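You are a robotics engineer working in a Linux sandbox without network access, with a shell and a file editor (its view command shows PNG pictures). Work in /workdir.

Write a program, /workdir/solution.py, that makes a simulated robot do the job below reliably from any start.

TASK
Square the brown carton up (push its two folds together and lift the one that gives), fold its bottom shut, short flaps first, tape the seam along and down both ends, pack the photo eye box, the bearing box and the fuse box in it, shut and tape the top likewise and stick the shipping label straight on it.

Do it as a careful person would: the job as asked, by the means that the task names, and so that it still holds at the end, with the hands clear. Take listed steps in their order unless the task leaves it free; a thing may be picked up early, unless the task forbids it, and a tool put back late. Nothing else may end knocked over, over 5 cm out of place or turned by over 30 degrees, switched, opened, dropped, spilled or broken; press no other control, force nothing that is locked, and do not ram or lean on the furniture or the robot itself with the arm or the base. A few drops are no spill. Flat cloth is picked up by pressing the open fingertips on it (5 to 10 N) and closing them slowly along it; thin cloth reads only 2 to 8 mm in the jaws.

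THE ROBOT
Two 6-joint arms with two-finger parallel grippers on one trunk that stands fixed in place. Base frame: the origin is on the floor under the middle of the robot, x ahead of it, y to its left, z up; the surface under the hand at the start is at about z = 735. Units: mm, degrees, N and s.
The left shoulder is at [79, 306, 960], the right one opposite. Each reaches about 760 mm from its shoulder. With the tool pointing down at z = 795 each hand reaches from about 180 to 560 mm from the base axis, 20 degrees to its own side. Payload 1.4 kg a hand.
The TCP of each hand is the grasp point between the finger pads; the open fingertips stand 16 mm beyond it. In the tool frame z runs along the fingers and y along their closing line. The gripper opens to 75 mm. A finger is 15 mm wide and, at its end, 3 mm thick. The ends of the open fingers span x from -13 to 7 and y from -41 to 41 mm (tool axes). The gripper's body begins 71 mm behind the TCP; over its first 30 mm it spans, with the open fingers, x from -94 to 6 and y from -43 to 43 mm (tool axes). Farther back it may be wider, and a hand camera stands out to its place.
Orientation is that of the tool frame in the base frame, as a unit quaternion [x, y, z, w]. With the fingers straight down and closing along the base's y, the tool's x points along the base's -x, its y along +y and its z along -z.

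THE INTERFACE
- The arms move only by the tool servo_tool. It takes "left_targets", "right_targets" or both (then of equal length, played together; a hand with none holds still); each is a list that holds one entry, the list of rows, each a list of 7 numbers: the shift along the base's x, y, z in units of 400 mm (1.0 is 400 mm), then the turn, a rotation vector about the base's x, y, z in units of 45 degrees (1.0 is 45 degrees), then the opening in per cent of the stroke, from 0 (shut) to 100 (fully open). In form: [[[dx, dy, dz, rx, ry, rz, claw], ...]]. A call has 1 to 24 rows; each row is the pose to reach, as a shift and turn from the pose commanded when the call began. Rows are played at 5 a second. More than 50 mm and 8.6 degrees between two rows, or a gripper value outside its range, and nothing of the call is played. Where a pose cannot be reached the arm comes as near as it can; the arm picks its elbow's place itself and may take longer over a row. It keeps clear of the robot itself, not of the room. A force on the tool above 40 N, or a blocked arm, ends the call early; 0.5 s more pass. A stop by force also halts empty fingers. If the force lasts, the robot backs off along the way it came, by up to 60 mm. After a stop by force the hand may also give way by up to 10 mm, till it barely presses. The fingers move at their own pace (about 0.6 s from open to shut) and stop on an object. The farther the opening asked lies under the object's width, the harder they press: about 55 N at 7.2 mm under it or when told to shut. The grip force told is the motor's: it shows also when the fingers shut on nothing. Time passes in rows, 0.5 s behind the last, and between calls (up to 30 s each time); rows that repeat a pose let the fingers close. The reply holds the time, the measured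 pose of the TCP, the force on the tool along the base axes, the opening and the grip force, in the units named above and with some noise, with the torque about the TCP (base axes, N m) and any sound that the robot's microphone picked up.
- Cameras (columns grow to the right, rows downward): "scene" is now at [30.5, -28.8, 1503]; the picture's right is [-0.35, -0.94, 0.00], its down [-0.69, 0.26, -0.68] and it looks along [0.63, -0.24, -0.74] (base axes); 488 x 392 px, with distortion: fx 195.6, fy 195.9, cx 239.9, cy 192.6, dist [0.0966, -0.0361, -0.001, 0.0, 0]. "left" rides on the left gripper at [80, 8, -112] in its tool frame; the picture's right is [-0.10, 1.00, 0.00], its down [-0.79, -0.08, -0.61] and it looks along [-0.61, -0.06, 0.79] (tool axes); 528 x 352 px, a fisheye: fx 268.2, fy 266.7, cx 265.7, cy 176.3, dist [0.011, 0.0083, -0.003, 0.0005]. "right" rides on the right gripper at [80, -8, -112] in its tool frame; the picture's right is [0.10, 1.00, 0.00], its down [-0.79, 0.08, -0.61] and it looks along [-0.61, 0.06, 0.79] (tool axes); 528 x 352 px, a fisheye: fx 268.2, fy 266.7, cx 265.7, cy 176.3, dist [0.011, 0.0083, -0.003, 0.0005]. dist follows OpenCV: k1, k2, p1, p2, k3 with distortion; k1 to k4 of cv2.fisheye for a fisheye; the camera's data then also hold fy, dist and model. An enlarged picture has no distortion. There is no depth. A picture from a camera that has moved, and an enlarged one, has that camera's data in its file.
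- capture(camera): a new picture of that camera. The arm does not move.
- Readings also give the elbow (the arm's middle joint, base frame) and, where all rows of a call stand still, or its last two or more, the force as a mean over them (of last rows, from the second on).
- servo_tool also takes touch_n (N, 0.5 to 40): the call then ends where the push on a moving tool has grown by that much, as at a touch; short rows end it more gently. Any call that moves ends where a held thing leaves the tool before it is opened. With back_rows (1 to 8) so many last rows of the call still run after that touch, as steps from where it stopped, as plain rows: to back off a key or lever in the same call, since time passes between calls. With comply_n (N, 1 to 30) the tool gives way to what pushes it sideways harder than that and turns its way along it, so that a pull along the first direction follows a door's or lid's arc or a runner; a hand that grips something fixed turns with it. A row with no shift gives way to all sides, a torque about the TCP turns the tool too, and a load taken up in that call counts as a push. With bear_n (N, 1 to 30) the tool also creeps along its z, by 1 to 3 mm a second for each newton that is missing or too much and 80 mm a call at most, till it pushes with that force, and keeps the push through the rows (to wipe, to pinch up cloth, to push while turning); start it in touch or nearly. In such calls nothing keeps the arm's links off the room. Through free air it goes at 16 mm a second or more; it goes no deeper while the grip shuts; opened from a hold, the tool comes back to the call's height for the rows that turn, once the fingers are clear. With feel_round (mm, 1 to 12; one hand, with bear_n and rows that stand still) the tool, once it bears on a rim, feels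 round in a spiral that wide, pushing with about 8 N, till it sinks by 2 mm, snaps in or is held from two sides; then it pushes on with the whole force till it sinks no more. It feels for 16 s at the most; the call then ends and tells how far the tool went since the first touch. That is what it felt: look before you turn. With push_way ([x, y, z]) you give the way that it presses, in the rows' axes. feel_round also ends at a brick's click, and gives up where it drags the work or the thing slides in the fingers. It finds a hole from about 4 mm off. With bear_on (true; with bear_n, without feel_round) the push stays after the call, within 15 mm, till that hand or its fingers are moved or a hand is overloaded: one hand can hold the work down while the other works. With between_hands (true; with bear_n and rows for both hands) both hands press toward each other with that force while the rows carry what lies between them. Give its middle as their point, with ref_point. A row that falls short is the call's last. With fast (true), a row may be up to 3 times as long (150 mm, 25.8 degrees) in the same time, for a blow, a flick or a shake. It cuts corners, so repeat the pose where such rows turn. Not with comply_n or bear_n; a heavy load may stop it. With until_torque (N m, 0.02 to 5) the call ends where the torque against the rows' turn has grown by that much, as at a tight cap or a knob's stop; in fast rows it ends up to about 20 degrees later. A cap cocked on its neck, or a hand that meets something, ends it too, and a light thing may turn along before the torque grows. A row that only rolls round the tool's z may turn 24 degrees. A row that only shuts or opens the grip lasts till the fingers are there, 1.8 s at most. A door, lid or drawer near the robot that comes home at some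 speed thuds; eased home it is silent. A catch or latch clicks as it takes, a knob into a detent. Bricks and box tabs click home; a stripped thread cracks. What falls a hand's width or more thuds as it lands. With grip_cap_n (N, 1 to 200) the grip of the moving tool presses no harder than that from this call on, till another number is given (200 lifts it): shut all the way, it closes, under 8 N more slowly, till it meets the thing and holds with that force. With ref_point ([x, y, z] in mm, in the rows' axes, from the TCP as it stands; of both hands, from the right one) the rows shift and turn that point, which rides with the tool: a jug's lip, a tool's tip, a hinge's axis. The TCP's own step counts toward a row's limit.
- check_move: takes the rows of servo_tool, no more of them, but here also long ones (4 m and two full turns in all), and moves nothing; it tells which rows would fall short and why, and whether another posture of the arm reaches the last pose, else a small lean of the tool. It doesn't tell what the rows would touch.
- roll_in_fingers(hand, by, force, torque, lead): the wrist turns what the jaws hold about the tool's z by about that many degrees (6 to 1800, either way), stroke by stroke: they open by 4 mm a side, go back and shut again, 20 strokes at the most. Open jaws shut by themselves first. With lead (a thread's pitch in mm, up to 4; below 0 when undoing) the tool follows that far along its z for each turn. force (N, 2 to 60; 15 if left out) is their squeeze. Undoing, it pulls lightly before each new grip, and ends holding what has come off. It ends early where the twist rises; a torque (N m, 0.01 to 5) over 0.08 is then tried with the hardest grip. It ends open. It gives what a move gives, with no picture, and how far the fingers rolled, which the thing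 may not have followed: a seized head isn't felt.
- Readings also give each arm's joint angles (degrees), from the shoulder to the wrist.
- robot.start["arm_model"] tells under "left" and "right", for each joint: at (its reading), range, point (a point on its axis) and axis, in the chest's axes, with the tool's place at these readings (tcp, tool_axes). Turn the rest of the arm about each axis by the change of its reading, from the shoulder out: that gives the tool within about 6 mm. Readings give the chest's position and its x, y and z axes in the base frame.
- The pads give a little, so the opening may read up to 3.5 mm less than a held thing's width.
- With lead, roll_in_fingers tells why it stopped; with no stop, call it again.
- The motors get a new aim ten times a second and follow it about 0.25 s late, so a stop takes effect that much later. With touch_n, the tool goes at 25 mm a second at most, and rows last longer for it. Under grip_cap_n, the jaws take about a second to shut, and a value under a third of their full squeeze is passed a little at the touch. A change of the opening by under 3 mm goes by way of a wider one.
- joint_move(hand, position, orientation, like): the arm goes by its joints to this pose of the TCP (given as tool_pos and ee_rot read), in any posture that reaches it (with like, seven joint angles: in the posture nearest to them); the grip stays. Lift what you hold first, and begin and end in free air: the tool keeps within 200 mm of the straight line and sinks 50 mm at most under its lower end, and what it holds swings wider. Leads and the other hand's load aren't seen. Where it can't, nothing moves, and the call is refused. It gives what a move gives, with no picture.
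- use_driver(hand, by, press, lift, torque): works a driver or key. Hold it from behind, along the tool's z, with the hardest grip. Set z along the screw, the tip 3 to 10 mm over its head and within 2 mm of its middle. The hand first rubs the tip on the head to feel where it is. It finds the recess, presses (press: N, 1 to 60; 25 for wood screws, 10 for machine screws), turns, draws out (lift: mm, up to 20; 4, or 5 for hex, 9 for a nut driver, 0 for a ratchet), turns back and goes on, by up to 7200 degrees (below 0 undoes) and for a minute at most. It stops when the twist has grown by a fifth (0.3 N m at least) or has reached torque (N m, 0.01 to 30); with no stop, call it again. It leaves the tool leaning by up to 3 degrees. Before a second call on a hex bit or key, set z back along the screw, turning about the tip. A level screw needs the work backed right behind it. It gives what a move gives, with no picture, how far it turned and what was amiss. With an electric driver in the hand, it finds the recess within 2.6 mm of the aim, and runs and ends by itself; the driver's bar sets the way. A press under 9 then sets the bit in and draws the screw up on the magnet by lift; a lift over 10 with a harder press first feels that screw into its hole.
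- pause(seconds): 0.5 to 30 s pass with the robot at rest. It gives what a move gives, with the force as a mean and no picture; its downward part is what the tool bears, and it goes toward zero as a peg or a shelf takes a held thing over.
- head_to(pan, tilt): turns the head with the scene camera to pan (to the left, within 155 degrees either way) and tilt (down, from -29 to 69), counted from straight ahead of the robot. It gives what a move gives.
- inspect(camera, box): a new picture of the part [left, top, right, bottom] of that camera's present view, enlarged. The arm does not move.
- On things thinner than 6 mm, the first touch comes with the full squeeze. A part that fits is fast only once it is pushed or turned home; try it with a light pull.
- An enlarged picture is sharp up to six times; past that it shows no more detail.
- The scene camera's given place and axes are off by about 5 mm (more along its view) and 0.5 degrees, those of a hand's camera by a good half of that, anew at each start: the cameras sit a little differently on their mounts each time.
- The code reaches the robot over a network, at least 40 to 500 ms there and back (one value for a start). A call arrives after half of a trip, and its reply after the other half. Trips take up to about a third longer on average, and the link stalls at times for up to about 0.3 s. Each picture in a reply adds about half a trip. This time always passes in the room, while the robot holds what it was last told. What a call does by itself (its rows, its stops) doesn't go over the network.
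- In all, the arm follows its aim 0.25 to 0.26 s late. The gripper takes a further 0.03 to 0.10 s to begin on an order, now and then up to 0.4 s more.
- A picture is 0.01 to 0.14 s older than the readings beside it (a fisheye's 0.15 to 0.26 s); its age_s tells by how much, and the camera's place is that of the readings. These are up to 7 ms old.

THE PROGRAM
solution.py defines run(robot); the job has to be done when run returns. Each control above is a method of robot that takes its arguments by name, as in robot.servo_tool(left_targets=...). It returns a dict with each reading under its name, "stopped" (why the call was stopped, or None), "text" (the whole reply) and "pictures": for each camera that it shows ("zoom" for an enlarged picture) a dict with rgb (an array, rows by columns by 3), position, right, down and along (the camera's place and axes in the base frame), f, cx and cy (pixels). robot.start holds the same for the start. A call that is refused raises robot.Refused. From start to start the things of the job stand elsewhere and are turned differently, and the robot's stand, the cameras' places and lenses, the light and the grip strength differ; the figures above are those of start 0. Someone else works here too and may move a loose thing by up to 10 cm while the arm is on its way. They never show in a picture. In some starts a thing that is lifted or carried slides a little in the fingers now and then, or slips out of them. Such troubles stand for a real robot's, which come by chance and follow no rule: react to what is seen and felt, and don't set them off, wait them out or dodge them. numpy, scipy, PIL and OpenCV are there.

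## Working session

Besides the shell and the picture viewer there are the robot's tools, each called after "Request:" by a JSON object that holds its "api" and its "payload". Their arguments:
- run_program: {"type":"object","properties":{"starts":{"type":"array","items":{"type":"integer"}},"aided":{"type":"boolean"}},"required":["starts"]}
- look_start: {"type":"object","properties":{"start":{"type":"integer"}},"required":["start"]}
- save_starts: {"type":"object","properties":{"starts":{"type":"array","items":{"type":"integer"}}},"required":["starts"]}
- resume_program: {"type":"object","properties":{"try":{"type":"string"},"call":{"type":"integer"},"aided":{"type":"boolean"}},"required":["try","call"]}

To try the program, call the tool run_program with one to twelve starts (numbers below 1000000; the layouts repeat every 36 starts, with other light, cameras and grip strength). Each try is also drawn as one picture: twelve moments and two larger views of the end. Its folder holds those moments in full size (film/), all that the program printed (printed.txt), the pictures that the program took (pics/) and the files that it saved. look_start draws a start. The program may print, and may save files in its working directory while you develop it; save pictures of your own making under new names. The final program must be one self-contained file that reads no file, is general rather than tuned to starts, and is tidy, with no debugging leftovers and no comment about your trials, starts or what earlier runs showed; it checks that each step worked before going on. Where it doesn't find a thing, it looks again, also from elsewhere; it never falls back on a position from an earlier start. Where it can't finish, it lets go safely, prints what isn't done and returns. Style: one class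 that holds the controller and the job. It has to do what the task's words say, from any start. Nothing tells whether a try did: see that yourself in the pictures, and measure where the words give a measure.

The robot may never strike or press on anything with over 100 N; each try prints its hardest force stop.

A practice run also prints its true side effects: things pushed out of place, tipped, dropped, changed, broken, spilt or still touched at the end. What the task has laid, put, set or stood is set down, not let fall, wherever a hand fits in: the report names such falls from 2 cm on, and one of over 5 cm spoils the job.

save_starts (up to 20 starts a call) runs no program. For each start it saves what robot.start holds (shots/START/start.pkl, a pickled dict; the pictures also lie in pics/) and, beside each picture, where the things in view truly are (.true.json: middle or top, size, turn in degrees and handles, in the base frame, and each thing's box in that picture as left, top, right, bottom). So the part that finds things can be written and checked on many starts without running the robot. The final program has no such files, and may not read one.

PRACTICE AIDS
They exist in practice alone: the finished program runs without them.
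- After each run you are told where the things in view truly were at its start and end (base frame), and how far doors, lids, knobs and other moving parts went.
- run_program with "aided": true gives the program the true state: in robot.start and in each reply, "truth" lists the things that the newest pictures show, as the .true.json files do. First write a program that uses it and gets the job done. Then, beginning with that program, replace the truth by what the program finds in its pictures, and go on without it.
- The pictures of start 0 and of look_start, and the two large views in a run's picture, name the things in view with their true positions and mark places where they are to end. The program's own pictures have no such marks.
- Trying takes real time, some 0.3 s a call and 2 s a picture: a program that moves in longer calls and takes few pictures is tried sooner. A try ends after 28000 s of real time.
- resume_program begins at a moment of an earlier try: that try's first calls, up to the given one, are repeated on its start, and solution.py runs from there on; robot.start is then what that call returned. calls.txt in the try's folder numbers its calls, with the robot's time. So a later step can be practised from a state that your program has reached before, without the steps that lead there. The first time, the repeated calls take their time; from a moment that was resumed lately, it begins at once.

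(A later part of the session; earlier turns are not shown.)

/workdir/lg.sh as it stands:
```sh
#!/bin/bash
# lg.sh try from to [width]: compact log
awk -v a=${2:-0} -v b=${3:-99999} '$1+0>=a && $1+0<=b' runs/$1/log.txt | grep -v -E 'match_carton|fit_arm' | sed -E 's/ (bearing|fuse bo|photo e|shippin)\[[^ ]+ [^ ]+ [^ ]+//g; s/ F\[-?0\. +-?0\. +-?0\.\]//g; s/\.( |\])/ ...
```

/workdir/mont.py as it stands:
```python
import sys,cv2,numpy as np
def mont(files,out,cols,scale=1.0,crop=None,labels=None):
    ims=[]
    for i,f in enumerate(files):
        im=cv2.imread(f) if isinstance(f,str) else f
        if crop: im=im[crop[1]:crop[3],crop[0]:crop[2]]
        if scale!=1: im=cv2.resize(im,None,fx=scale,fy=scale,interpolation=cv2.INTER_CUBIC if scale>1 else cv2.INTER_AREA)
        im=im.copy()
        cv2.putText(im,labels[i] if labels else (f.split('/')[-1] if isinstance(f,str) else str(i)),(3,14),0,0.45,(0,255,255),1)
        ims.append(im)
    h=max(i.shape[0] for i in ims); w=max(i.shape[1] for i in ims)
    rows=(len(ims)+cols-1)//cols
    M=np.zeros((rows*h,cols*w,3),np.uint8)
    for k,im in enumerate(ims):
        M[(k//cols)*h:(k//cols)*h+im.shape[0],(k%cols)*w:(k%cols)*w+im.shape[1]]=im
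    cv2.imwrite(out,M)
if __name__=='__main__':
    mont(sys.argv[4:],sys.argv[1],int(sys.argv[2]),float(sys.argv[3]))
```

Request:
{"api": "run_program", "payload": {"starts": [28,22,30,25,3,12], "aided": true}}

```text
start 28: the program ran to its end; ended at 906 s after 400 calls; force stops 0; side effects: bearing box was let fall 4 cm into its place; picture: runs/039_start28/film.png
truly, at the start (base frame, mm): brown carton middle [411.0, -125.0, 737.0], turned -90.0 degrees; photo eye box middle [493.0, 99.0, 754.0], turned -95.0 degrees; brown carton inside top [366.0, -125.0, 813.0], turned -90.0 degrees; bearing box middle [540.0, 239.0, 750.0], turned 59.0 degrees; fuse box middle [364.0, 247.0, 748.0], turned 115.0 degrees; shipping label middle [586.0, 125.0, 810.0], turned -90.0 degrees; brown carton left bottom flap middle [326.0, -90.0, 743.0], turned to 0.0 degrees (shut 90.0, open 0.0); brown carton front bottom flap middle [322.0, -125.0, 737.0], turned to 0.0 degrees (shut 90.0, open 0.0); brown carton left wall middle [411.0, -90.0, 743.0], turned to 2.0 degrees (shut 90.0, open 0.0); brown carton back bottom flap middle [322.0, -275.0, 746.0], turned to 0.0 degrees (shut 90.0, open 0.0); brown carton left top flap middle [496.0, -90.0, 743.0], turned to 0.0 degrees (shut 90.0, open 0.0); brown carton back wall middle [411.0, -275.0, 746.0], turned to 178.0 degrees (shut 90.0, open 0.0); brown carton front top flap middle [500.0, -125.0, 737.0], turned to 0.0 degrees (shut 90.0, open 0.0); brown carton back top flap middle [500.0, -275.0, 746.0], turned to 0.0 degrees (shut 90.0, open 0.0); label feeder middle [612.0, 125.0, 772.0], turned -90.0 degrees
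truly, at the end (base frame, mm): brown carton middle [452.0, -157.0, 787.0], turned -165.0 degrees; fuse box middle [474.0, -112.0, 755.0], turned -166.0 degrees; shipping label middle [586.0, 125.0, 810.0], turned -90.0 degrees
truly, parts that move: brown carton left bottom flap turns from 90 (shut) to 0 (open) degrees: 0 at the start, 0 to 155.1 on the way, 89.7 at the end; brown carton front bottom flap turns from 90 (shut) to 0 (open) degrees: 0 at the start, -1.4 to 90.4 on the way, 90 at the end; brown carton left wall turns from 90 (shut) to 0 (open) degrees: 2 at the start, 2 to 135 on the way, 87.4 at the end; brown carton back bottom flap turns from 90 (shut) to 0 (open) degrees: 0 at the start, -1.5 to 90.4 on the way, 90 at the end; brown carton left top flap turns from 90 (shut) to 0 (open) degrees: 0 at the start, 0 to 150.5 on the way, 90 at the end; brown carton back wall turns from 90 (shut) to 0 (open) degrees: 178 at the start, 45 to 178 on the way, 92.6 at the end; brown carton front top flap turns from 90 (shut) to 0 (open) degrees: 0 at the start, -1.9 to 90.4 on the way, 90.2 at the end; brown carton back top flap turns from 90 (shut) to 0 (open) degrees: 0 at the start, -2.5 to 90.4 on the way, 90.3 at the end
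Stopped: the flap is not in the fingers. Not done: fold the long flaps and tape the seam of the top; stick the label on

start 22: the program ran to its end; ended at 812 s after 345 calls; force stops 0; side effects: bearing box was let fall 2 cm into its place; picture: runs/039_start22/film.png
truly, at the start (base frame, mm): photo eye box middle [320.0, 56.0, 754.0], turned -78.0 degrees; brown carton inside top [378.0, -142.0, 813.0], turned -109.0 degrees; bearing box middle [420.0, 108.0, 750.0], turned -25.0 degrees; fuse box middle [374.0, 234.0, 748.0], turned -131.0 degrees; shipping label middle [603.0, 56.0, 810.0], turned -71.0 degrees; brown carton front bottom flap middle [336.0, -128.0, 737.0], turned to 0.0 degrees (shut 90.0, open 0.0); brown carton left bottom flap middle [351.0, -96.0, 743.0], turned to 0.0 degrees (shut 90.0, open 0.0); brown carton left wall middle [432.0, -123.0, 743.0], turned to 2.0 degrees (shut 90.0, open 0.0); brown carton back bottom flap middle [289.0, -270.0, 746.0], turned to 0.0 degrees (shut 90.0, open 0.0); brown carton back wall middle [373.0, -298.0, 746.0], turned to 178.0 degrees (shut 90.0, open 0.0); brown carton front top flap middle [505.0, -184.0, 737.0], turned to 0.0 degrees (shut 90.0, open 0.0); brown carton left top flap middle [512.0, -150.0, 743.0], turned to 0.0 degrees (shut 90.0, open 0.0); brown carton back top flap middle [457.0, -326.0, 746.0], turned to 0.0 degrees (shut 90.0, open 0.0); label feeder middle [627.0, 65.0, 772.0], turned -71.0 degrees; red tape gun middle [495.0, -509.0, 764.0], turned -4.0 degrees
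truly, at the end (base frame, mm): brown carton middle [359.0, -100.0, 787.0], turned -8.0 degrees; photo eye box middle [353.0, -143.0, 761.0], turned 175.0 degrees; bearing box middle [323.0, -206.0, 756.0], turned -96.0 degrees; fuse box middle [385.0, -213.0, 755.0], turned 175.0 degrees; shipping label middle [603.0, 56.0, 810.0], turned -71.0 degrees; brown carton back top flap middle [347.0, -230.0, 869.0], turned to 36.2 degrees (shut 90.0, open 0.0); brown carton back wall middle [344.0, -253.0, 787.0], turned to 92.2 degrees (shut 90.0, open 0.0); brown carton left top flap middle [279.0, -165.0, 835.0], turned to 88.1 degrees (shut 90.0, open 0.0)
truly, parts that move: brown carton front bottom flap turns from 90 (shut) to 0 (open) degrees: 0 at the start, -0.3 to 90.2 on the way, 90 at the end; brown carton left bottom flap turns from 90 (shut) to 0 (open) degrees: 0 at the start, 0 to 161.7 on the way, 89.7 at the end; brown carton left wall turns from 90 (shut) to 0 (open) degrees: 2 at the start, 2 to 135 on the way, 87.8 at the end; brown carton back bottom flap turns from 90 (shut) to 0 (open) degrees: 0 at the start, -0.9 to 90.4 on the way, 90 at the end; brown carton back wall turns from 90 (shut) to 0 (open) degrees: 178 at the start, 45 to 178 on the way, 92.2 at the end; brown carton front top flap turns from 90 (shut) to 0 (open) degrees: 0 at the start, -1.7 to 77.2 on the way, 35 at the end; brown carton left top flap turns from 90 (shut) to 0 (open) degrees: 0 at the start, 0 to 155.7 on the way, 88.1 at the end; brown carton back top flap turns from 90 (shut) to 0 (open) degrees: 0 at the start, -1.6 to 78.5 on the way, 36.2 at the end
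Stopped: the flap is not in the fingers. Not done: fold the long flaps and tape the seam of the top; stick the label on

start 30: the program ran to its end; ended at 1088 s after 398 calls; force stops 0; side effects: photo eye box was let fall 4 cm into its place; bearing box was let fall 4 cm into its place; picture: runs/039_start30/film.png
truly, at the start (base frame, mm): brown carton middle [511.0, -175.0, 737.0], turned -90.0 degrees; photo eye box middle [393.0, 127.0, 754.0], turned -2.0 degrees; brown carton inside top [466.0, -175.0, 813.0], turned -90.0 degrees; bearing box middle [473.0, 216.0, 750.0], turned -81.0 degrees; fuse box middle [506.0, 34.0, 748.0], turned -103.0 degrees; shipping label middle [686.0, 75.0, 810.0], turned -90.0 degrees; brown carton left bottom flap middle [426.0, -140.0, 743.0], turned to 0.0 degrees (shut 90.0, open 0.0); brown carton front bottom flap middle [422.0, -175.0, 737.0], turned to 0.0 degrees (shut 90.0, open 0.0); brown carton left wall middle [511.0, -140.0, 743.0], turned to 2.0 degrees (shut 90.0, open 0.0); brown carton back bottom flap middle [422.0, -325.0, 746.0], turned to 0.0 degrees (shut 90.0, open 0.0); brown carton back wall middle [511.0, -325.0, 746.0], turned to 178.0 degrees (shut 90.0, open 0.0); brown carton left top flap middle [596.0, -140.0, 743.0], turned to 0.0 degrees (shut 90.0, open 0.0); brown carton front top flap middle [600.0, -175.0, 737.0], turned to 0.0 degrees (shut 90.0, open 0.0); brown carton back top flap middle [600.0, -325.0, 746.0], turned to 0.0 degrees (shut 90.0, open 0.0)
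truly, at the end (base frame, mm): brown carton middle [446.0, -92.0, 787.0], turned 0.0 degrees; fuse box middle [495.0, -201.0, 768.0], turned 0.0 degrees; shipping label middle [450.0, -137.0, 840.0], turned -89.0 degrees
truly, parts that move: brown carton left bottom flap turns from 90 (shut) to 0 (open) degrees: 0 at the start, 0 to 153.3 on the way, 89.7 at the end; brown carton front bottom flap turns from 90 (shut) to 0 (open) degrees: 0 at the start, -0.2 to 90.3 on the way, 90 at the end; brown carton left wall turns from 90 (shut) to 0 (open) degrees: 2 at the start, 2 to 135 on the way, 87.4 at the end; brown carton back bottom flap turns from 90 (shut) to 0 (open) degrees: 0 at the start, 0 to 90.4 on the way, 90 at the end; brown carton back wall turns from 90 (shut) to 0 (open) degrees: 178 at the start, 45 to 178 on the way, 92.6 at the end; brown carton left top flap turns from 90 (shut) to 0 (open) degrees: 0 at the start, 0 to 154.7 on the way, 90.5 at the end; brown carton front top flap turns from 90 (shut) to 0 (open) degrees: 0 at the start, -1.4 to 90.3 on the way, 90.3 at the end; brown carton back top flap turns from 90 (shut) to 0 (open) degrees: 0 at the start, -1 to 90.4 on the way, 90.1 at the end
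Stopped: a pose was out of reach. Not done: stick the label on
llow({hand: way(shift(z=np.array([0, 60 * (tip[2, 3] < 1000)])) @ tip, width)})
    ~~~~~~~~~~~^^^^^^^^^^^^^^^^^^^^^^^^^^^^^^^^^^^^^^^^^^^^^^^^^^^^^^^^^^^^^^^^^^^^^^^^^^^
  File "solution.py", line 1730, in g
    r = f(s, *a, **k)
  File "solution.py", line 964, in follow
    self.drive({hand: self.route_of(hand, whole) for hand, whole in ways.items()}, step, hold)
    ~~~~~~~~~~^^^^^^^^^^^^^^^^^^^^^^^^^^^^^^^^^^^^^^^^^^^^^^^^^^^^^^^^^^^^^^^^^^^^^^^^^^^^^^^^
  File "solution.py", line 947, in drive
    raise RuntimeError(stop or 'a pose was out of reach')
RuntimeError: a pose was out of reach

start 25: the program ran to its end; ended at 930 s after 393 calls; force stops 0; side effects: photo eye box was let fall 3 cm into its place; picture: runs/039_start25/film.png
truly, at the start (base frame, mm): brown carton middle [337.0, -215.0, 737.0], turned -75.0 degrees; photo eye box middle [271.0, -4.0, 754.0], turned -93.0 degrees; brown carton inside top [294.0, -227.0, 813.0], turned -75.0 degrees; bearing box middle [435.0, -9.0, 750.0], turned -81.0 degrees; fuse box middle [394.0, 181.0, 748.0], turned -23.0 degrees; shipping label middle [562.0, 113.0, 810.0], turned -102.0 degrees; brown carton left wall middle [328.0, -181.0, 743.0], turned to 2.0 degrees (shut 90.0, open 0.0); brown carton left bottom flap middle [246.0, -203.0, 743.0], turned to 0.0 degrees (shut 90.0, open 0.0); brown carton front bottom flap middle [251.0, -238.0, 737.0], turned to 0.0 degrees (shut 90.0, open 0.0); brown carton left top flap middle [410.0, -159.0, 743.0], turned to 0.0 degrees (shut 90.0, open 0.0); brown carton back wall middle [375.0, -360.0, 746.0], turned to 178.0 degrees (shut 90.0, open 0.0); brown carton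 front top flap middle [423.0, -192.0, 737.0], turned to 0.0 degrees (shut 90.0, open 0.0); brown carton back bottom flap middle [289.0, -383.0, 746.0], turned to 0.0 degrees (shut 90.0, open 0.0); brown carton back top flap middle [461.0, -337.0, 746.0], turned to 0.0 degrees (shut 90.0, open 0.0); red tape gun middle [442.0, -557.0, 764.0], turned 15.0 degrees; label feeder middle [587.0, 108.0, 772.0], turned -102.0 degrees
truly, at the end (base frame, mm): brown carton middle [382.0, -2.0, 787.0], turned 13.0 degrees; fuse box middle [448.0, -112.0, 755.0], turned 11.0 degrees; shipping label middle [562.0, 113.0, 810.0], turned -102.0 degrees
truly, parts that move: brown carton left wall turns from 90 (shut) to 0 (open) degrees: 2 at the start, 2 to 135 on the way, 87.5 at the end; brown carton left bottom flap turns from 90 (shut) to 0 (open) degrees: 0 at the start, 0 to 154.1 on the way, 89.7 at the end; brown carton front bottom flap turns from 90 (shut) to 0 (open) degrees: 0 at the start, -0.1 to 90.3 on the way, 90 at the end; brown carton left top flap turns from 90 (shut) to 0 (open) degrees: 0 at the start, 0 to 156.1 on the way, 93.3 at the end; brown carton back wall turns from 90 (shut) to 0 (open) degrees: 178 at the start, 45 to 178 on the way, 92.5 at the end; brown carton front top flap turns from 90 (shut) to 0 (open) degrees: 0 at the start, -2.9 to 90.4 on the way, 90.3 at the end; brown carton back bottom flap turns from 90 (shut) to 0 (open) degrees: 0 at the start, 0 to 90.4 on the way, 90 at the end; brown carton back top flap turns from 90 (shut) to 0 (open) degrees: 0 at the start, -2 to 90.4 on the way, 90.2 at the end
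Stopped: the flap is not in the fingers. Not done: fold the long flaps and tape the seam of the top; stick the label on

start 3: the program ran to its end; ended at 759 s after 314 calls; force stops 0; side effects: bearing box was let fall 4 cm into its place; picture: runs/039_start3/film.png
truly, at the start (base frame, mm): brown carton middle [487.0, -222.0, 737.0], turned -78.0 degrees; photo eye box middle [314.0, -3.0, 754.0], turned -90.0 degrees; brown carton inside top [443.0, -231.0, 813.0], turned -78.0 degrees; bearing box middle [404.0, -13.0, 750.0], turned -138.0 degrees; fuse box middle [547.0, 15.0, 748.0], turned 91.0 degrees; shipping label middle [638.0, -34.0, 810.0], turned -92.0 degrees; brown carton left bottom flap middle [397.0, -205.0, 743.0], turned to 0.0 degrees (shut 90.0, open 0.0); brown carton front bottom flap middle [400.0, -240.0, 737.0], turned to 0.0 degrees (shut 90.0, open 0.0); brown carton left wall middle [480.0, -188.0, 743.0], turned to 2.0 degrees (shut 90.0, open 0.0); brown carton back bottom flap middle [430.0, -387.0, 746.0], turned to 0.0 degrees (shut 90.0, open 0.0); brown carton back wall middle [517.0, -369.0, 746.0], turned to 178.0 degrees (shut 90.0, open 0.0); brown carton left top flap middle [563.0, -171.0, 743.0], turned to 0.0 degrees (shut 90.0, open 0.0); brown carton front top flap middle [574.0, -204.0, 737.0], turned to 0.0 degrees (shut 90.0, open 0.0); label feeder middle [664.0, -35.0, 772.0], turned -92.0 degrees; brown carton back top flap middle [604.0, -351.0, 746.0], turned to 0.0 degrees (shut 90.0, open 0.0)
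truly, at the end (base frame, mm): brown carton middle [435.0, -156.0, 787.0], turned -12.0 degrees; photo eye box middle [429.0, -197.0, 761.0], turned 169.0 degrees; brown carton inside top [420.0, -231.0, 743.0], turned -12.0 degrees; bearing box middle [398.0, -258.0, 756.0], turned 162.0 degrees; fuse box middle [547.0, 15.0, 748.0], turned 91.0 degrees; shipping label middle [638.0, -34.0, 810.0], turned -92.0 degrees
truly, parts that move: brown carton left bottom flap turns from 90 (shut) to 0 (open) degrees: 0 at the start, 0 to 154.8 on the way, 89.9 at the end; brown carton front bottom flap turns from 90 (shut) to 0 (open) degrees: 0 at the start, -0.2 to 90.3 on the way, 90.2 at the end; brown carton left wall turns from 90 (shut) to 0 (open) degrees: 2 at the start, 2 to 135 on the way, 87.4 at the end; brown carton back bottom flap turns from 90 (shut) to 0 (open) degrees: 0 at the start, -0.4 to 90.3 on the way, 90.1 at the end; brown carton back wall turns from 90 (shut) to 0 (open) degrees: 178 at the start, 45 to 178 on the way, 92.6 at the end; brown carton left top flap turns from 90 (shut) to 0 (open) degrees: 0 at the start, 0 to 10.3 on the way, 1 at the end; brown carton front top flap turns from 90 (shut) to 0 (open) degrees: 0 at the start, -0.9 to 1.9 on the way, 0.2 at the end; brown carton back top flap turns from 90 (shut) to 0 (open) degrees: 0 at the start, -5.9 to 1.7 on the way, 0.6 at the end
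Stopped: the hand did not get round the fuse box. Not done: pack the fuse box; fold the short flaps of the top; fold the long flaps and tape the seam of the top; stick the label on

start 12: the program ran to its end; ended at 1126 s after 390 calls; force stops 0; side effects: photo eye box was let fall 4 cm into its place; bearing box was let fall 2 cm into its place; picture: runs/039_start12/film.png
truly, at the start (base frame, mm): brown carton middle [414.0, -122.0, 737.0], turned -64.0 degrees; photo eye box middle [414.0, 97.0, 754.0], turned 81.0 degrees; brown carton inside top [374.0, -142.0, 813.0], turned -64.0 degrees; bearing box middle [511.0, 66.0, 750.0], turned 27.0 degrees; fuse box middle [587.0, 240.0, 748.0], turned -88.0 degrees; shipping label middle [624.0, 86.0, 810.0], turned -107.0 degrees; brown carton left bottom flap middle [322.0, -128.0, 743.0], turned to 0.0 degrees (shut 90.0, open 0.0); brown carton front bottom flap middle [334.0, -162.0, 737.0], turned to 0.0 degrees (shut 90.0, open 0.0); brown carton left wall middle [398.0, -91.0, 743.0], turned to 2.0 degrees (shut 90.0, open 0.0); brown carton left top flap middle [474.0, -53.0, 743.0], turned to 0.0 degrees (shut 90.0, open 0.0); brown carton back bottom flap middle [401.0, -296.0, 746.0], turned to 0.0 degrees (shut 90.0, open 0.0); brown carton front top flap middle [493.0, -83.0, 737.0], turned to 0.0 degrees (shut 90.0, open 0.0); brown carton back wall middle [480.0, -257.0, 746.0], turned to 178.0 degrees (shut 90.0, open 0.0); brown carton back top flap middle [560.0, -217.0, 746.0], turned to 0.0 degrees (shut 90.0, open 0.0); label feeder middle [649.0, 79.0, 772.0], turned -107.0 degrees
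truly, at the end (base frame, mm): brown carton middle [414.0, -54.0, 787.0], turned 166.0 degrees; photo eye box middle [433.0, 52.0, 761.0], turned 163.0 degrees; bearing box middle [398.0, -17.0, 756.0], turned 78.0 degrees; fuse box middle [462.0, -24.0, 767.0], turned -15.0 degrees; shipping label middle [624.0, 86.0, 810.0], turned -107.0 degrees
truly, parts that move: brown carton left bottom flap turns from 90 (shut) to 0 (open) degrees: 0 at the start, 0 to 153.4 on the way, 89.7 at the end; brown carton front bottom flap turns from 90 (shut) to 0 (open) degrees: 0 at the start, -0.7 to 90.4 on the way, 89.9 at the end; brown carton left wall turns from 90 (shut) to 0 (open) degrees: 2 at the start, 2 to 135 on the way, 87.4 at the end; brown carton left top flap turns from 90 (shut) to 0 (open) degrees: 0 at the start, 0 to 152.3 on the way, 89.9 at the end; brown carton back bottom flap turns from 90 (shut) to 0 (open) degrees: 0 at the start, -0.5 to 90.3 on the way, 89.9 at the end; brown carton front top flap turns from 90 (shut) to 0 (open) degrees: 0 at the start, -6.6 to 15.7 on the way, 2.5 at the end; brown carton back wall turns from 90 (shut) to 0 (open) degrees: 178 at the start, 45 to 178 on the way, 92.6 at the end; brown carton back top flap turns from 90 (shut) to 0 (open) degrees: 0 at the start, -2.4 to 91 on the way, 53.5 at the end
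```

```bash
cd /workdir; for s in 28 22 30 25 3 12; do echo "--- $s"; ./lg.sh 039_start$s | grep -E 'level|break_open|measure_corner|let_go|STOP|REACH|final|^ *[0-9]+ [0-9]+ [0-9]+ end' | cut -c1-130 | sed 's/brown c.*//' ; done; cat /tmp/sim36.txt | cut -c1-200
```

```text
--- 28
 90 133 9 measure_corner: 2.2 [396.7 -126.6 -90 ] Bw=178 
 99 170 20 level: 2.9 left 0.2
 101 179 20 break_open: True span 362.5
 108 203 21 measure_corner: 90.7 [373.1 -91.7 -89.6] Bw=89 
 121 242 24 STOP servo_tool stopped in row 23 (right hand): the held thing left the tool; the commanded pose is now the measured o
 124 245 24 STOP servo_tool stopped in row 5 (right hand): the held thing left the tool; the commanded pose is now the measured on
 127 248 24 STOP servo_tool stopped in row 4 (right hand): the held thing left the tool; the commanded pose is now the measured on
 219 486 45 let_go RuntimeError: the hand did not get round the photo eye box
 282 631 49 STOP servo_tool stopped in row 21 (right hand): the held thing left the tool; the commanded pose is now the measured o
 379 862 59 let_go RuntimeError: the tape was not cut at the end of its way
 386 877 60 let_go RuntimeError: the flap is not in the fingers
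 393 893 62 let_go RuntimeError: the flap is not in the fingers
 398 899 62 final Bw=93 
 400 906 62 end
--- 22
 71 116 7 measure_corner: 2.2 [417.9 -151 -108.3] Bw=178 
 80 151 20 level: 2.1 left -0.4
 82 159 20 break_open: True span 354.6
 89 183 20 measure_corner: 90.9 [398.4 -139.8 -93.3] Bw=89 
 250 600 50 STOP servo_tool stopped in row 22 (left hand): the held thing left the tool; the commanded pose is now the measured on
 324 770 55 let_go RuntimeError: the tape was not cut at the end of its way
 331 784 56 let_go RuntimeError: the flap is not in the fingers
 338 798 58 let_go RuntimeError: the flap is not in the fingers
 343 804 58 final Bw=92 bbf=90 
 345 812 58 end
--- 30
 75 146 7 measure_corner: 2.2 [513 -171.3 -90.3] Bw=178 
 100 218 21 level: 4.0 left 0.4
 104 235 21 break_open: False span 402.8
 106 238 21 measure_corner: 2.2 [473.5 -181.1 -86.5] Bw=178 
 115 276 30 level: 4.7 left 0.5
 119 292 30 break_open: False span 407.5
 121 296 31 measure_corner: 2.2 [474.9 -163 -90.4] Bw=178 
 130 333 40 level: 3.0 left 0.3
 132 342 40 break_open: True span 357.2
 139 367 41 measure_corner: 91.0 [480.9 -109 -90.2] Bw=89 
 153 411 44 STOP servo_tool stopped in row 22 (left hand): the held thing left the tool; the commanded pose is now the measured on
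 301 816 65 STOP servo_tool stopped in row 22 (left hand): the held thing left the tool; the commanded pose is now the measured on
 385 1063 94 REACH : [3.6, 1.7, 6.6]
 387 1065 94 let_go RuntimeError: a pose was out of reach
 388 1066 94 REACH t_force: [0.4, -0.1, 1.0]
 390 1069 94 let_go RuntimeError: a pose was out of reach
 391 1070 94 REACH t_force: [-0.3, 0.1, 1.2]
 self.let_go()
 File "solution.py", line 1295, in let_go
 self.let_go()
 File "solution.py", line 1295, in let_go
 395 1072 94 final Bw=93 bbf=90 
 398 1088 94 end
--- 25
 74 123 7 measure_corner: 2.2 [329.2 -215.2 -74.8] Bw=178 
 97 181 19 let_go RuntimeError: the bearing box is not in the fingers
 133 268 30 level: 2.4 left 0.4
 135 277 30 break_open: True span 361.5
 142 299 31 measure_corner: 91.0 [348.2 -143.9 -96.5] Bw=89 
 298 707 58 STOP servo_tool stopped in row 24 (right hand): the held thing left the tool; the commanded pose is now the measured o
 299 709 58 STOP joint_move stopped (right hand): the held thing left the tool; the commanded pose is now the measured one
 372 886 64 let_go RuntimeError: the tape was not cut at the end of its way
 379 901 66 let_go RuntimeError: the flap is not in the fingers
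 386 916 67 let_go RuntimeError: the flap is not in the fingers
 391 922 67 final Bw=92 bbf=90 
 393 930 67 end
--- 3
 75 127 7 measure_corner: 2.2 [488.2 -213.4 -78.5] Bw=178 
 104 217 26 level: 2.0 left -0.1
 106 226 27 break_open: True span 362.9
 113 250 27 measure_corner: 70.2 [448.9 -211 -99.7] Bw=110 
 123 282 28 measure_corner: 64.0 [452.5 -232.5 -94.1] Bw=116 
 133 314 29 measure_corner: 92.6 [457.1 -221.3 -90.8] Bw=88 
 285 702 53 let_go RuntimeError: the hand did not get round the fuse box
 296 722 54 let_go RuntimeError: the hand did not get round the fuse box
 307 742 55 let_go RuntimeError: the hand did not get round the fuse box
 312 751 55 final Bw=93 bbf=90 
 314 759 55 end
--- 12
 73 148 7 measure_corner: 2.2 [405.8 -121.1 -63.9] Bw=178 
 99 231 23 level: 3.7 left -0.5
 101 241 23 break_open: True span 360.9
 108 267 24 measure_corner: 90.8 [410.4 -114.2 -86.2] Bw=88 
 388 1116 119 final Bw=93 bbf=90 
 390 1126 119 end
0 done worst 6 rows 1217
1 done worst 10 rows 1106
2 done worst 6 rows 1217
3 FAIL pack the fuse box the fuse box is out of reach l26! l27! l27! l29! l0 BOX fuse  [ 475.   27. -101.] l0 l0 l0 l0 l0 BOX fuse  [ 474.   28. -286.] l0 l0 l0 l0 l0 BOX fuse  [ 473.   32. -462.]
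4 FAIL fold the long flaps and tape the seam of the bottom the right hand has no way there r11 r2 drag [ 481. -231.  -17.] l3 r1 l3 l1 r11 r308!
5 done worst 6 rows 1106
 6 pack the fuse box       1.0s l4 l7 r33! r52! l0 BOX fuse  [ 426.   99. -112.] l0 l1
6 done worst 52 rows 1315
7 done worst 12 rows 1155
8 done worst 17 rows 1106
9 done worst 10 rows 1044
10 done worst 7 rows 1155
11 FAIL pack the bearing box the right hand has no way there r17 r33! r56! r94!
12 done worst 6 rows 1217
13 done worst 6 rows 1044
14 done worst 18 rows 1142
15 fold the long flaps an  8.5s r0 r43! drag [ 402. -166.  -44.] r1 drag [ 414. -116.    2.] l0 r1 l0 l0 r0 r2
15 done worst 43 rows 1217
16 done worst 6 rows 1106
17 done worst 6 rows 1093
18 done worst 7 rows 1044
19 pack the fuse box       0.9s l22! l23! l23! r24! l0 BOX fuse  [443.  59.  79.] r3 r0
19 done worst 24 rows 1156
20 done worst 8 rows 1106
21 fold the long flaps an  2.4s r0 l1 drag [ 427. -127.    9.] l0 r1 l0 l0 r0 r23!
21 done worst 23 rows 1106
22 done worst 6 rows 1168
23 done worst 6 rows 1168
24 done worst 6 rows 1106
25 done worst 6 rows 1168
26 done worst 11 rows 1131
27 done worst 6 rows 1106
28 pack the photo eye box  1.0s l29! l29! l32! l32! l0 BOX photo [372. 102. -55.] r1 r2
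28 done worst 32 rows 1106
29 done worst 16 rows 1266
30 done worst 6 rows 1155
31 done worst 6 rows 1155
32 done worst 9 rows 1168
33 done worst 6 rows 1044
34 fold the long flaps an  6.0s r0 l29! drag [484. -99. -47.] r5 drag [ 490. -208.  -17.] l3 r1 l2 l1 r0 r17
34 done worst 29 rows 1364
35 done worst 6 rows 1217
```

```bash
cd /workdir && ./lg.sh 039_start30 96 106 | grep -v plan; echo; ./lg.sh 039_start3 100 133 | grep -v plan| cut -c1-140; echo; ./lg.sh 039_start28 300 380 | grep -E 'roll:|heard|====|measure:' | sed 's/Bw=.*brown c/c/; s/t0 .*//'
```

```text
 97 212 20 l [489 14 744] e[1 1 3] w0 | r [478 -395 744] e[-2 -2 3] w0
 98 215 20 l [489 14 736] e[-2 3 0] F[0 0 -2] w0 | r [478 -395 736] e[-2 -2 2] F[0 0 -2] w0
 99 217 21 l [488 3 736] e[-1 5 -1] F[0 0 -1] w0 | r [478 -384 744] e[-2 0 -4] w0
 100 218 21 r [478 -384 748] e[-0 -1 -4] w0
 100 218 21 level: 4.0 left 0.4
 101 223 21 l [488 -8 736] e[-16 -95 51] F[-1 -19 -1] w0 | r [478 -373 748] e[-21 98 37] F[1 19 0] w0
 102 228 21 l [488 -8 736] e[-6 -55 25] F[-0 -10 -1] w0 | r [479 -350 816] e[-12 48 9] F[0 10 -2] w0
 104 235 21 l [489 14 805] e[-2 -2 -3] w0 | r [478 -395 814] e[-1 5 -3] w0
 104 235 21 break_open: False span 402.8
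 106 238 21 measure_corner: 2.2 [473.5 -181.1 -86.5] Bw=178 brown c[472, -185, 737]y-86t0 lw=2
 106 238 25 slide [473.5 -181.1 -86.5] -> [473.5 -108.7 -91.8]

 101 211 26 l [463 -68 744] e[1 -1 3] w0 | r [415 -474 744] e[1 -1 3] w0
 102 214 26 l [463 -68 736] e[-3 3 -0] F[0 0 -2] w0 | r [415 -474 736] e[-1 -1 0] F[0 0 -2] w0
 103 216 26 l [462 -78 736] e[-3 6 -0] F[0 0 -1] w0 | r [416 -463 744] e[-1 -0 -2] w0
 104 217 26 r [416 -463 746] e[-1 0 -2] w0
 104 217 26 level: 2.0 left -0.1
 105 221 27 l [460 -90 736] e[1 8 -1] F[-2 -19 -1] w0 | r [418 -452 746] e[6 -1 2] F[2 19 0] w0
 106 226 27 l [460 -90 736] e[8 6 -1] F[-1 -10 -1] w0 | r [420 -430 816] e[-6 -5 -4] F[1 10 -2] w0
 106 226 27 break_open: True span 362.9
 107 232 27 l [460 -90 736] e[4 4 0] F[-0 -3 -1] w0 | r [441 -251 875] e[-2 4 1] F[0 3 -2] w0
 108 233 27 l [474 22 805] e[1 -1 -2] w0 | r [441 -251 875] e[-2 5 0] F[0 1 -4] w0
 109 236 27 r [448 -199 839] e[-7 -14 12] F[0 1 -4] w0
 111 246 27 r [423 -409 916] e[1 1 2] w0
 113 250 27 measure_corner: 70.2 [448.9 -211 -99.7] Bw=110 brown c[446, -219, 737]y-100t0 lw=70 rw=70
 115 257 27 l [471 -83 744] e[1 -1 3] w0 | r [418 -390 878] e[0 -1 2] w0
 116 260 27 l [467 -105 736] e[-12 -8 0] F[-1 -3 -1] w0 | r [433 -305 886] e[-3 7 -4] F[1 3 -2] w0
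 117 263 27 l [467 -105 736] e[-12 -7 0] F[-1 -3 -1] w0 | r [440 -265 876] e[-3 5 -3] F[1 3 -2] w0
 118 265 27 l [486 6 805] e[1 -1 -2] w0 | r [440 -265 876] e[-3 6 -3] F[0 1 -4] w0
 119 268 27 r [448 -213 840] e[-0 0 10] F[0 1 -4] w0
 121 278 27 r [413 -421 917] e[1 2 2] w0
 123 282 28 measure_corner: 64.0 [452.5 -232.5 -94.1] Bw=116 brown c[450, -240, 737]y-94t0 lw=64
 125 289 28 l [462 -103 744] e[2 -1 4] w0 | r [439 -428 869] e[1 -1 2] w0
 126 292 28 l [460 -125 736] e[-4 -5 0] F[-0 -3 -1] w0 | r [445 -334 884] e[-6 11 -4] F[0 3 -2] w0
 127 295 28 l [460 -125 736] e[-5 -4 0] F[-0 -3 -1] w0 | r [449 -287 873] e[-1 -1 -6] F[0 3 -2] w0
 128 297 28 l [468 -13 805] e[0 0 -2] w0 | r [449 -287 873] e[-6 1 -10] F[0 1 -4] w0
 129 299 28 r [452 -235 837] e[-3 -0 7] F[0 1 -4] w0
 131 310 28 r [437 -445 914] e[0 1 2] w0
 133 314 29 measure_corner: 92.6 [457.1 -221.3 -90.8] Bw=88 brown c[455, -230, 737]y-91t0 lw=92 rw=92
 133 314 29 ==== 3 stand it bottom up

 305 683 52 measure: 0 [420.2 -90 14.2] c[457, -163, 787]y-166t90 fbf=90 ftf=2 ltf=90 rtf=92 rw=88
 313 701 53 measure: 0 [419.5 -89.3 14.3] c[456, -162, 787]y-166t90 fbf=90 ftf=2 ltf=90 rtf=92 rw=88
 321 719 55 measure: 0 [419 -89 14.1] c[456, -162, 787]y-166t90 fbf=90 ftf=2 ltf=90 rtf=92 rw=88
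 329 737 56 measure: 0 [418.3 -88.5 14.2] c[455, -162, 787]y-166t90 fbf=90 ftf=2 ltf=90 rtf=92 rw=88
 337 755 57 measure: 0 [414.3 -84.1 15 ] c[452, -157, 787]y-165t90 fbf=90 ltf=89 rtf=92 rw=88
 357 816 59 heard rip, snap, rip, snap, rip
 358 816 59 roll: roller [125 -0 95] e[3 5 8] turn [1 -1 1] c[452, -157, 787]y-165t90 btf=89 fbf=90 ftf=90 lbf=90 ltf=90 rtf=92 rw=88
 359 820 59 heard rip, rip
 360 820 59 roll: roller [65 0 123] e[1 -3 -5] turn [-1 0 0] c[452, -157, 787]y-165t90 btf=90 fbf=90 ftf=90 lbf=90 ltf=90 rtf=92 rw=88
 363 833 59 heard rip, rip, rip, rip
 365 835 59 roll: roller [-133 0 109] e[-6 5 1] turn [1 1 1] c[452, -157, 787]y-165t90 btf=90 ftf=90 lbf=90 ltf=90 lw=88 rtf=92 rw=88
 366 839 59 heard rip, snap, rip
 367 839 59 roll: roller [-125 0 51] e[-5 7 2] turn [2 1 -0] c[452, -157, 787]y-165t90 btf=90 ftf=90 lbf=90 ltf=90 lw=88 rtf=92 rw=88
 369 840 59 roll: roller [-125 0 51] e[-5 6 -1] turn [2 1 -0] c[452, -157, 787]y-165t90 btf=90 ftf=90 lbf=90 ltf=90 lw=88 rtf=92 rw=88
 370 841 59 heard snap
 371 841 59 roll: roller [-125 0 51] e[-6 4 -2] turn [1 1 -0] c[452, -157, 787]y-165t90 btf=90 ftf=90 lbf=90 ltf=90 lw=87 rtf=92 rw=88
```

```bash
cd /workdir && for s in 28 22 30 25 3 12; do echo "--- $s"; ./lg.sh 039_start$s | grep -E 'roll:|heard|==== (5|12)' | sed -E 's/(Bw=.*)?brown c/c/; s/t(0|90) .*//; s/^ *([0-9]+) [0-9]+ [0-9]+/\1/; s/roll: roller //; s/heard //; s/==== ([0-9]+).*/\n==\1/; s/turn //' | tr '\n' ';' | sed 's/;==/\n==/g'; echo; done
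```

```text
--- 28
133 
==5;170 rip;171 [125 -0 167] e[-2 2 6] [1 0 -0] c[420, -173, 861]y5;172 rip, rip;173 [65 0 194] e[8 -3 -2] [-0 -1 -0] c[420, -174, 861]y5;176 rip, rip, rip, rip;178 [-133 -0 181] e[3 2 6] [1 -1 0] c[419, -171, 861]y5;179 rip;180 [-125 -0 123] e[6 -4 4] [-1 -1 -1] c[429, -171, 861]y7;182 [-125 -0 123] e[5 -2 4] [-0 -1 -1] c[429, -171, 861]y7;183 snap;184 [-125 -0 123] e[4 -2 -1] [-0 -1 -0] c[429, -170, 861]y7;288 
==12;357 rip, snap, rip, snap, rip;358 [125 -0 95] e[3 5 8] [1 -1 1] c[452, -157, 787]y-165;359 rip, rip;360 [65 0 123] e[1 -3 -5] [-1 0 0] c[452, -157, 787]y-165;363 rip, rip, rip, rip;365 [-133 0 109] e[-6 5 1] [1 1 1] c[452, -157, 787]y-165;366 rip, snap, rip;367 [-125 0 51] e[-5 7 2] [2 1 -0] c[452, -157, 787]y-165;369 [-125 0 51] e[-5 6 -1] [2 1 -0] c[452, -157, 787]y-165;370 snap;371 [-125 0 51] e[-6 4 -2] [1 1 -0] c[452, -157, 787]y-165;382 
==12;389 
==12;
--- 22
108 
==5;136 rip;137 [125 0 167] e[3 0 5] [0 -1 -0] c[432, -53, 861]y-180;138 rip, rip;139 [65 0 194] e[5 -5 -6] [-1 -0 -0] c[432, -53, 861]y-180;142 rip, rip, rip, rip;144 [-133 0 181] e[3 1 6] [0 -1 -0] c[432, -52, 861]y-180;145 rip, rip;146 [-125 0 123] e[10 -4 7] [-1 -2 -1] c[438, -53, 861]y-177;148 [-125 0 123] e[10 -3 6] [-0 -2 -1] c[438, -53, 861]y-177;150 [-125 0 123] e[11 -4 3] [-1 -2 -1] c[438, -53, 861]y-177;151 snap;152 [-125 0 123] e[9 -2 3] [-0 -2 -0] c[438, -53, 861]y-177;257 
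==12;294 rip, rip;295 [125 0 95] e[-1 9 12] [1 -1 1] c[442, -57, 787]y7;297 [65 0 123] e[59 -30 -16] [-7 -10 0] c[442, -57, 787]y7;300 snap;302 [-133 -0 109] e[1 -2 1] [-0 -0 -0] bbf=90 c[339, -76, 787]y7;304 [-125 -0 51] e[42 -14 31] [-3 -10 1] bbf=90 c[339, -76, 787]y7;306 [-125 -0 51] e[22 -7 15] [-1 -5 0] c[339, -76, 787]y7;308 [-125 0 51] e[23 -7 11] [-1 -5 -0] bbf=90 c[339, -76, 787]y7;310 [-125 -0 51] e[25 -7 12] [-1 -5 0] bbf=90 c[339, -76, 787]y7;312 [-125 -0 51] e[27 -7 10] [-1 -5 0] bbf=90 c[339, -76, 787]y7;314 [-125 -0 51] e[42 -8 16] [-1 -9 1] bbf=90 c[339, -76, 787]y7;316 [-125 0 57] e[43 -7 14] [-1 -8 1] bbf=90 c[339, -76, 787]y7;327 
==12;334 
==12;
--- 30
160 
==5;190 rip;191 [125 0 167] e[1 1 5] [1 -0 -0] c[457, -98, 861]y171;192 rip, rip;193 [65 -0 194] e[8 -6 -4] [-1 -1 -0] c[457, -98, 861]y171;196 rip, rip, rip, rip;198 [-133 0 181] e[2 5 9] [1 -1 1] c[458, -96, 861]y171;199 rip, rip;200 [-125 0 123] e[9 -3 9] [0 -2 -1] c[463, -98, 861]y174;202 [-125 0 123] e[9 -4 6] [-0 -1 -1] c[463, -98, 861]y174;204 [-125 0 123] e[9 -4 2] [-0 -2 -1] c[463, -98, 861]y174;205 snap;206 [-125 0 123] e[7 -3 1] [-0 -2 -1] c[463, -98, 861]y174;308 
==12;346 rip, rip;347 [125 -0 95] e[2 4 2] [1 -1 0] c[446, -92, 787]y0;348 rip, rip;349 [65 0 123] e[1 -5 -9] [-2 0 -0] c[446, -92, 787]y0;352 rip, rip, rip, rip;354 [-133 0 109] e[2 1 4] [0 -1 0] bbf=90 c[446, -92, 787]y0;355 rip, rip;356 [-125 0 51] e[1 -1 1] [-0 -0 -0] c[446, -92, 787]y0;358 [-125 0 51] e[1 -2 2] [-0 -0 -0] c[446, -92, 787]y0;359 snap;360 [-125 0 51] e[1 0 0] [0 -1 0] c[446, -92, 787]y0;
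--- 25
161 
==5;198 rip;199 [125 0 167] e[2 1 3] [0 -0 -0] c[339, 25, 861]y-168;200 rip, rip;201 [65 0 194] e[10 -4 -3] [-1 -1 -0] c[339, 24, 861]y-168;204 rip, rip, rip, rip;206 [-133 0 181] e[-1 6 7] [1 -1 1] c[338, 29, 861]y-168;207 rip, rip;208 [-125 0 123] e[4 0 6] [0 -1 -0] c[342, 29, 861]y-166;210 [-125 0 123] e[4 -1 5] [0 -0 -0] c[342, 29, 861]y-166;211 snap;212 [-125 0 123] e[3 -5 -4] [-1 -0 -1] c[342, 29, 861]y-166;305 
==12;350 rip, snap, rip;351 [125 0 95] e[4 3 1] [1 -1 0] c[382, -2, 787]y13;352 rip, rip;353 [65 0 123] e[8 -3 -4] [-1 -1 0] c[382, -2, 787]y13;356 rip, rip, rip, rip;358 [-133 0 109] e[-0 3 3] [0 -0 0] bbf=90 c[382, -2, 787]y13;359 rip, snap, rip;360 [-125 0 51] e[-3 -1 0] [0 1 -0] bbf=90 c[382, -2, 787]y13;362 [-125 0 51] e[-2 -1 0] [0 0 0] bbf=90 c[382, -2, 787]y13;363 snap;364 [-125 0 51] e[-3 -0 1] [0 0 -0] bbf=90 c[382, -2, 787]y13;375 
==12;382 
==12;
--- 3
153 
==5;199 rip;200 [125 0 167] e[4 0 3] [0 -1 -1] c[431, -149, 861]y166;201 rip, rip;202 [65 0 194] e[8 -5 -4] [-1 -1 -0] c[431, -149, 861]y166;205 rip, rip, rip, rip;207 [-133 -0 181] e[-0 8 10] [1 -1 1] c[432, -147, 861]y166;208 rip, rip;209 [-125 0 123] e[13 -5 9] [-0 -2 -2] c[438, -150, 861]y169;211 [-125 0 123] e[12 -4 8] [-0 -2 -1] c[438, -150, 861]y169;213 [-125 0 123] e[11 -6 5] [-1 -2 -1] c[438, -150, 861]y169;214 snap;215 [-125 0 123] e[8 -4 4] [-0 -1 -1] c[438, -150, 861]y169;
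--- 12
126 
==5;171 rip;172 [125 0 167] e[-1 -0 3] [0 -0 -0] c[419, -196, 861]y0;173 rip, rip;174 [65 0 194] e[8 -4 -4] [-1 -1 -0] c[419, -196, 861]y0;177 rip, rip, rip, rip;179 [-133 0 181] e[3 3 7] [1 -1 0] c[419, -194, 861]y0;180 rip, rip;181 [-125 0 123] e[10 -3 8] [-0 -2 -1] c[432, -195, 861]y3;183 [-125 0 123] e[9 -1 7] [-0 -2 -1] c[432, -195, 861]y3;185 [-125 -0 123] e[10 -2 3] [-0 -2 -1] c[432, -195, 861]y3;186 snap;187 [-125 0 123] e[7 -1 3] [-0 -2 -1] c[432, -195, 861]y3;290 
==12;328 [125 -0 95] e[-8 5 0] [1 1 -0] c[416, -105, 787]y-168;330 [65 0 123] e[-35 -8 -40] [-2 8 -1] c[416, -105, 787]y-168;335 [-133 0 109] e[2 1 3] [0 -0 -0] c[415, -87, 787]y174;337 [-125 0 51] e[7 3 12] [0 -3 1] c[415, -86, 787]y174;339 [-125 0 51] e[7 1 9] [0 -2 1] c[415, -86, 787]y174;341 [-125 0 51] e[2 7 4] [1 -2 1] c[419, -82, 787]y175;343 [-125 0 51] e[-5 13 6] [2 -1 2] c[423, -80, 787]y176;345 [-125 0 51] e[-6 17 8] [3 -1 3] c[432, -73, 787]y178;347 [-125 0 51] e[1 14 11] [2 -2 3] c[444, -63, 787]y-179;349 [-125 -0 57] e[-14 20 11] [4 -0 3] c[444, -62, 787]y-179;
```

```bash
cd /workdir && python3 mont.py v/m.png 3 1.05 $(for s in 28 22 30 25 3 12; do ls runs/039_start$s/pics/*zoom.png | tail -1; done)
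```

```text
(no output)
```

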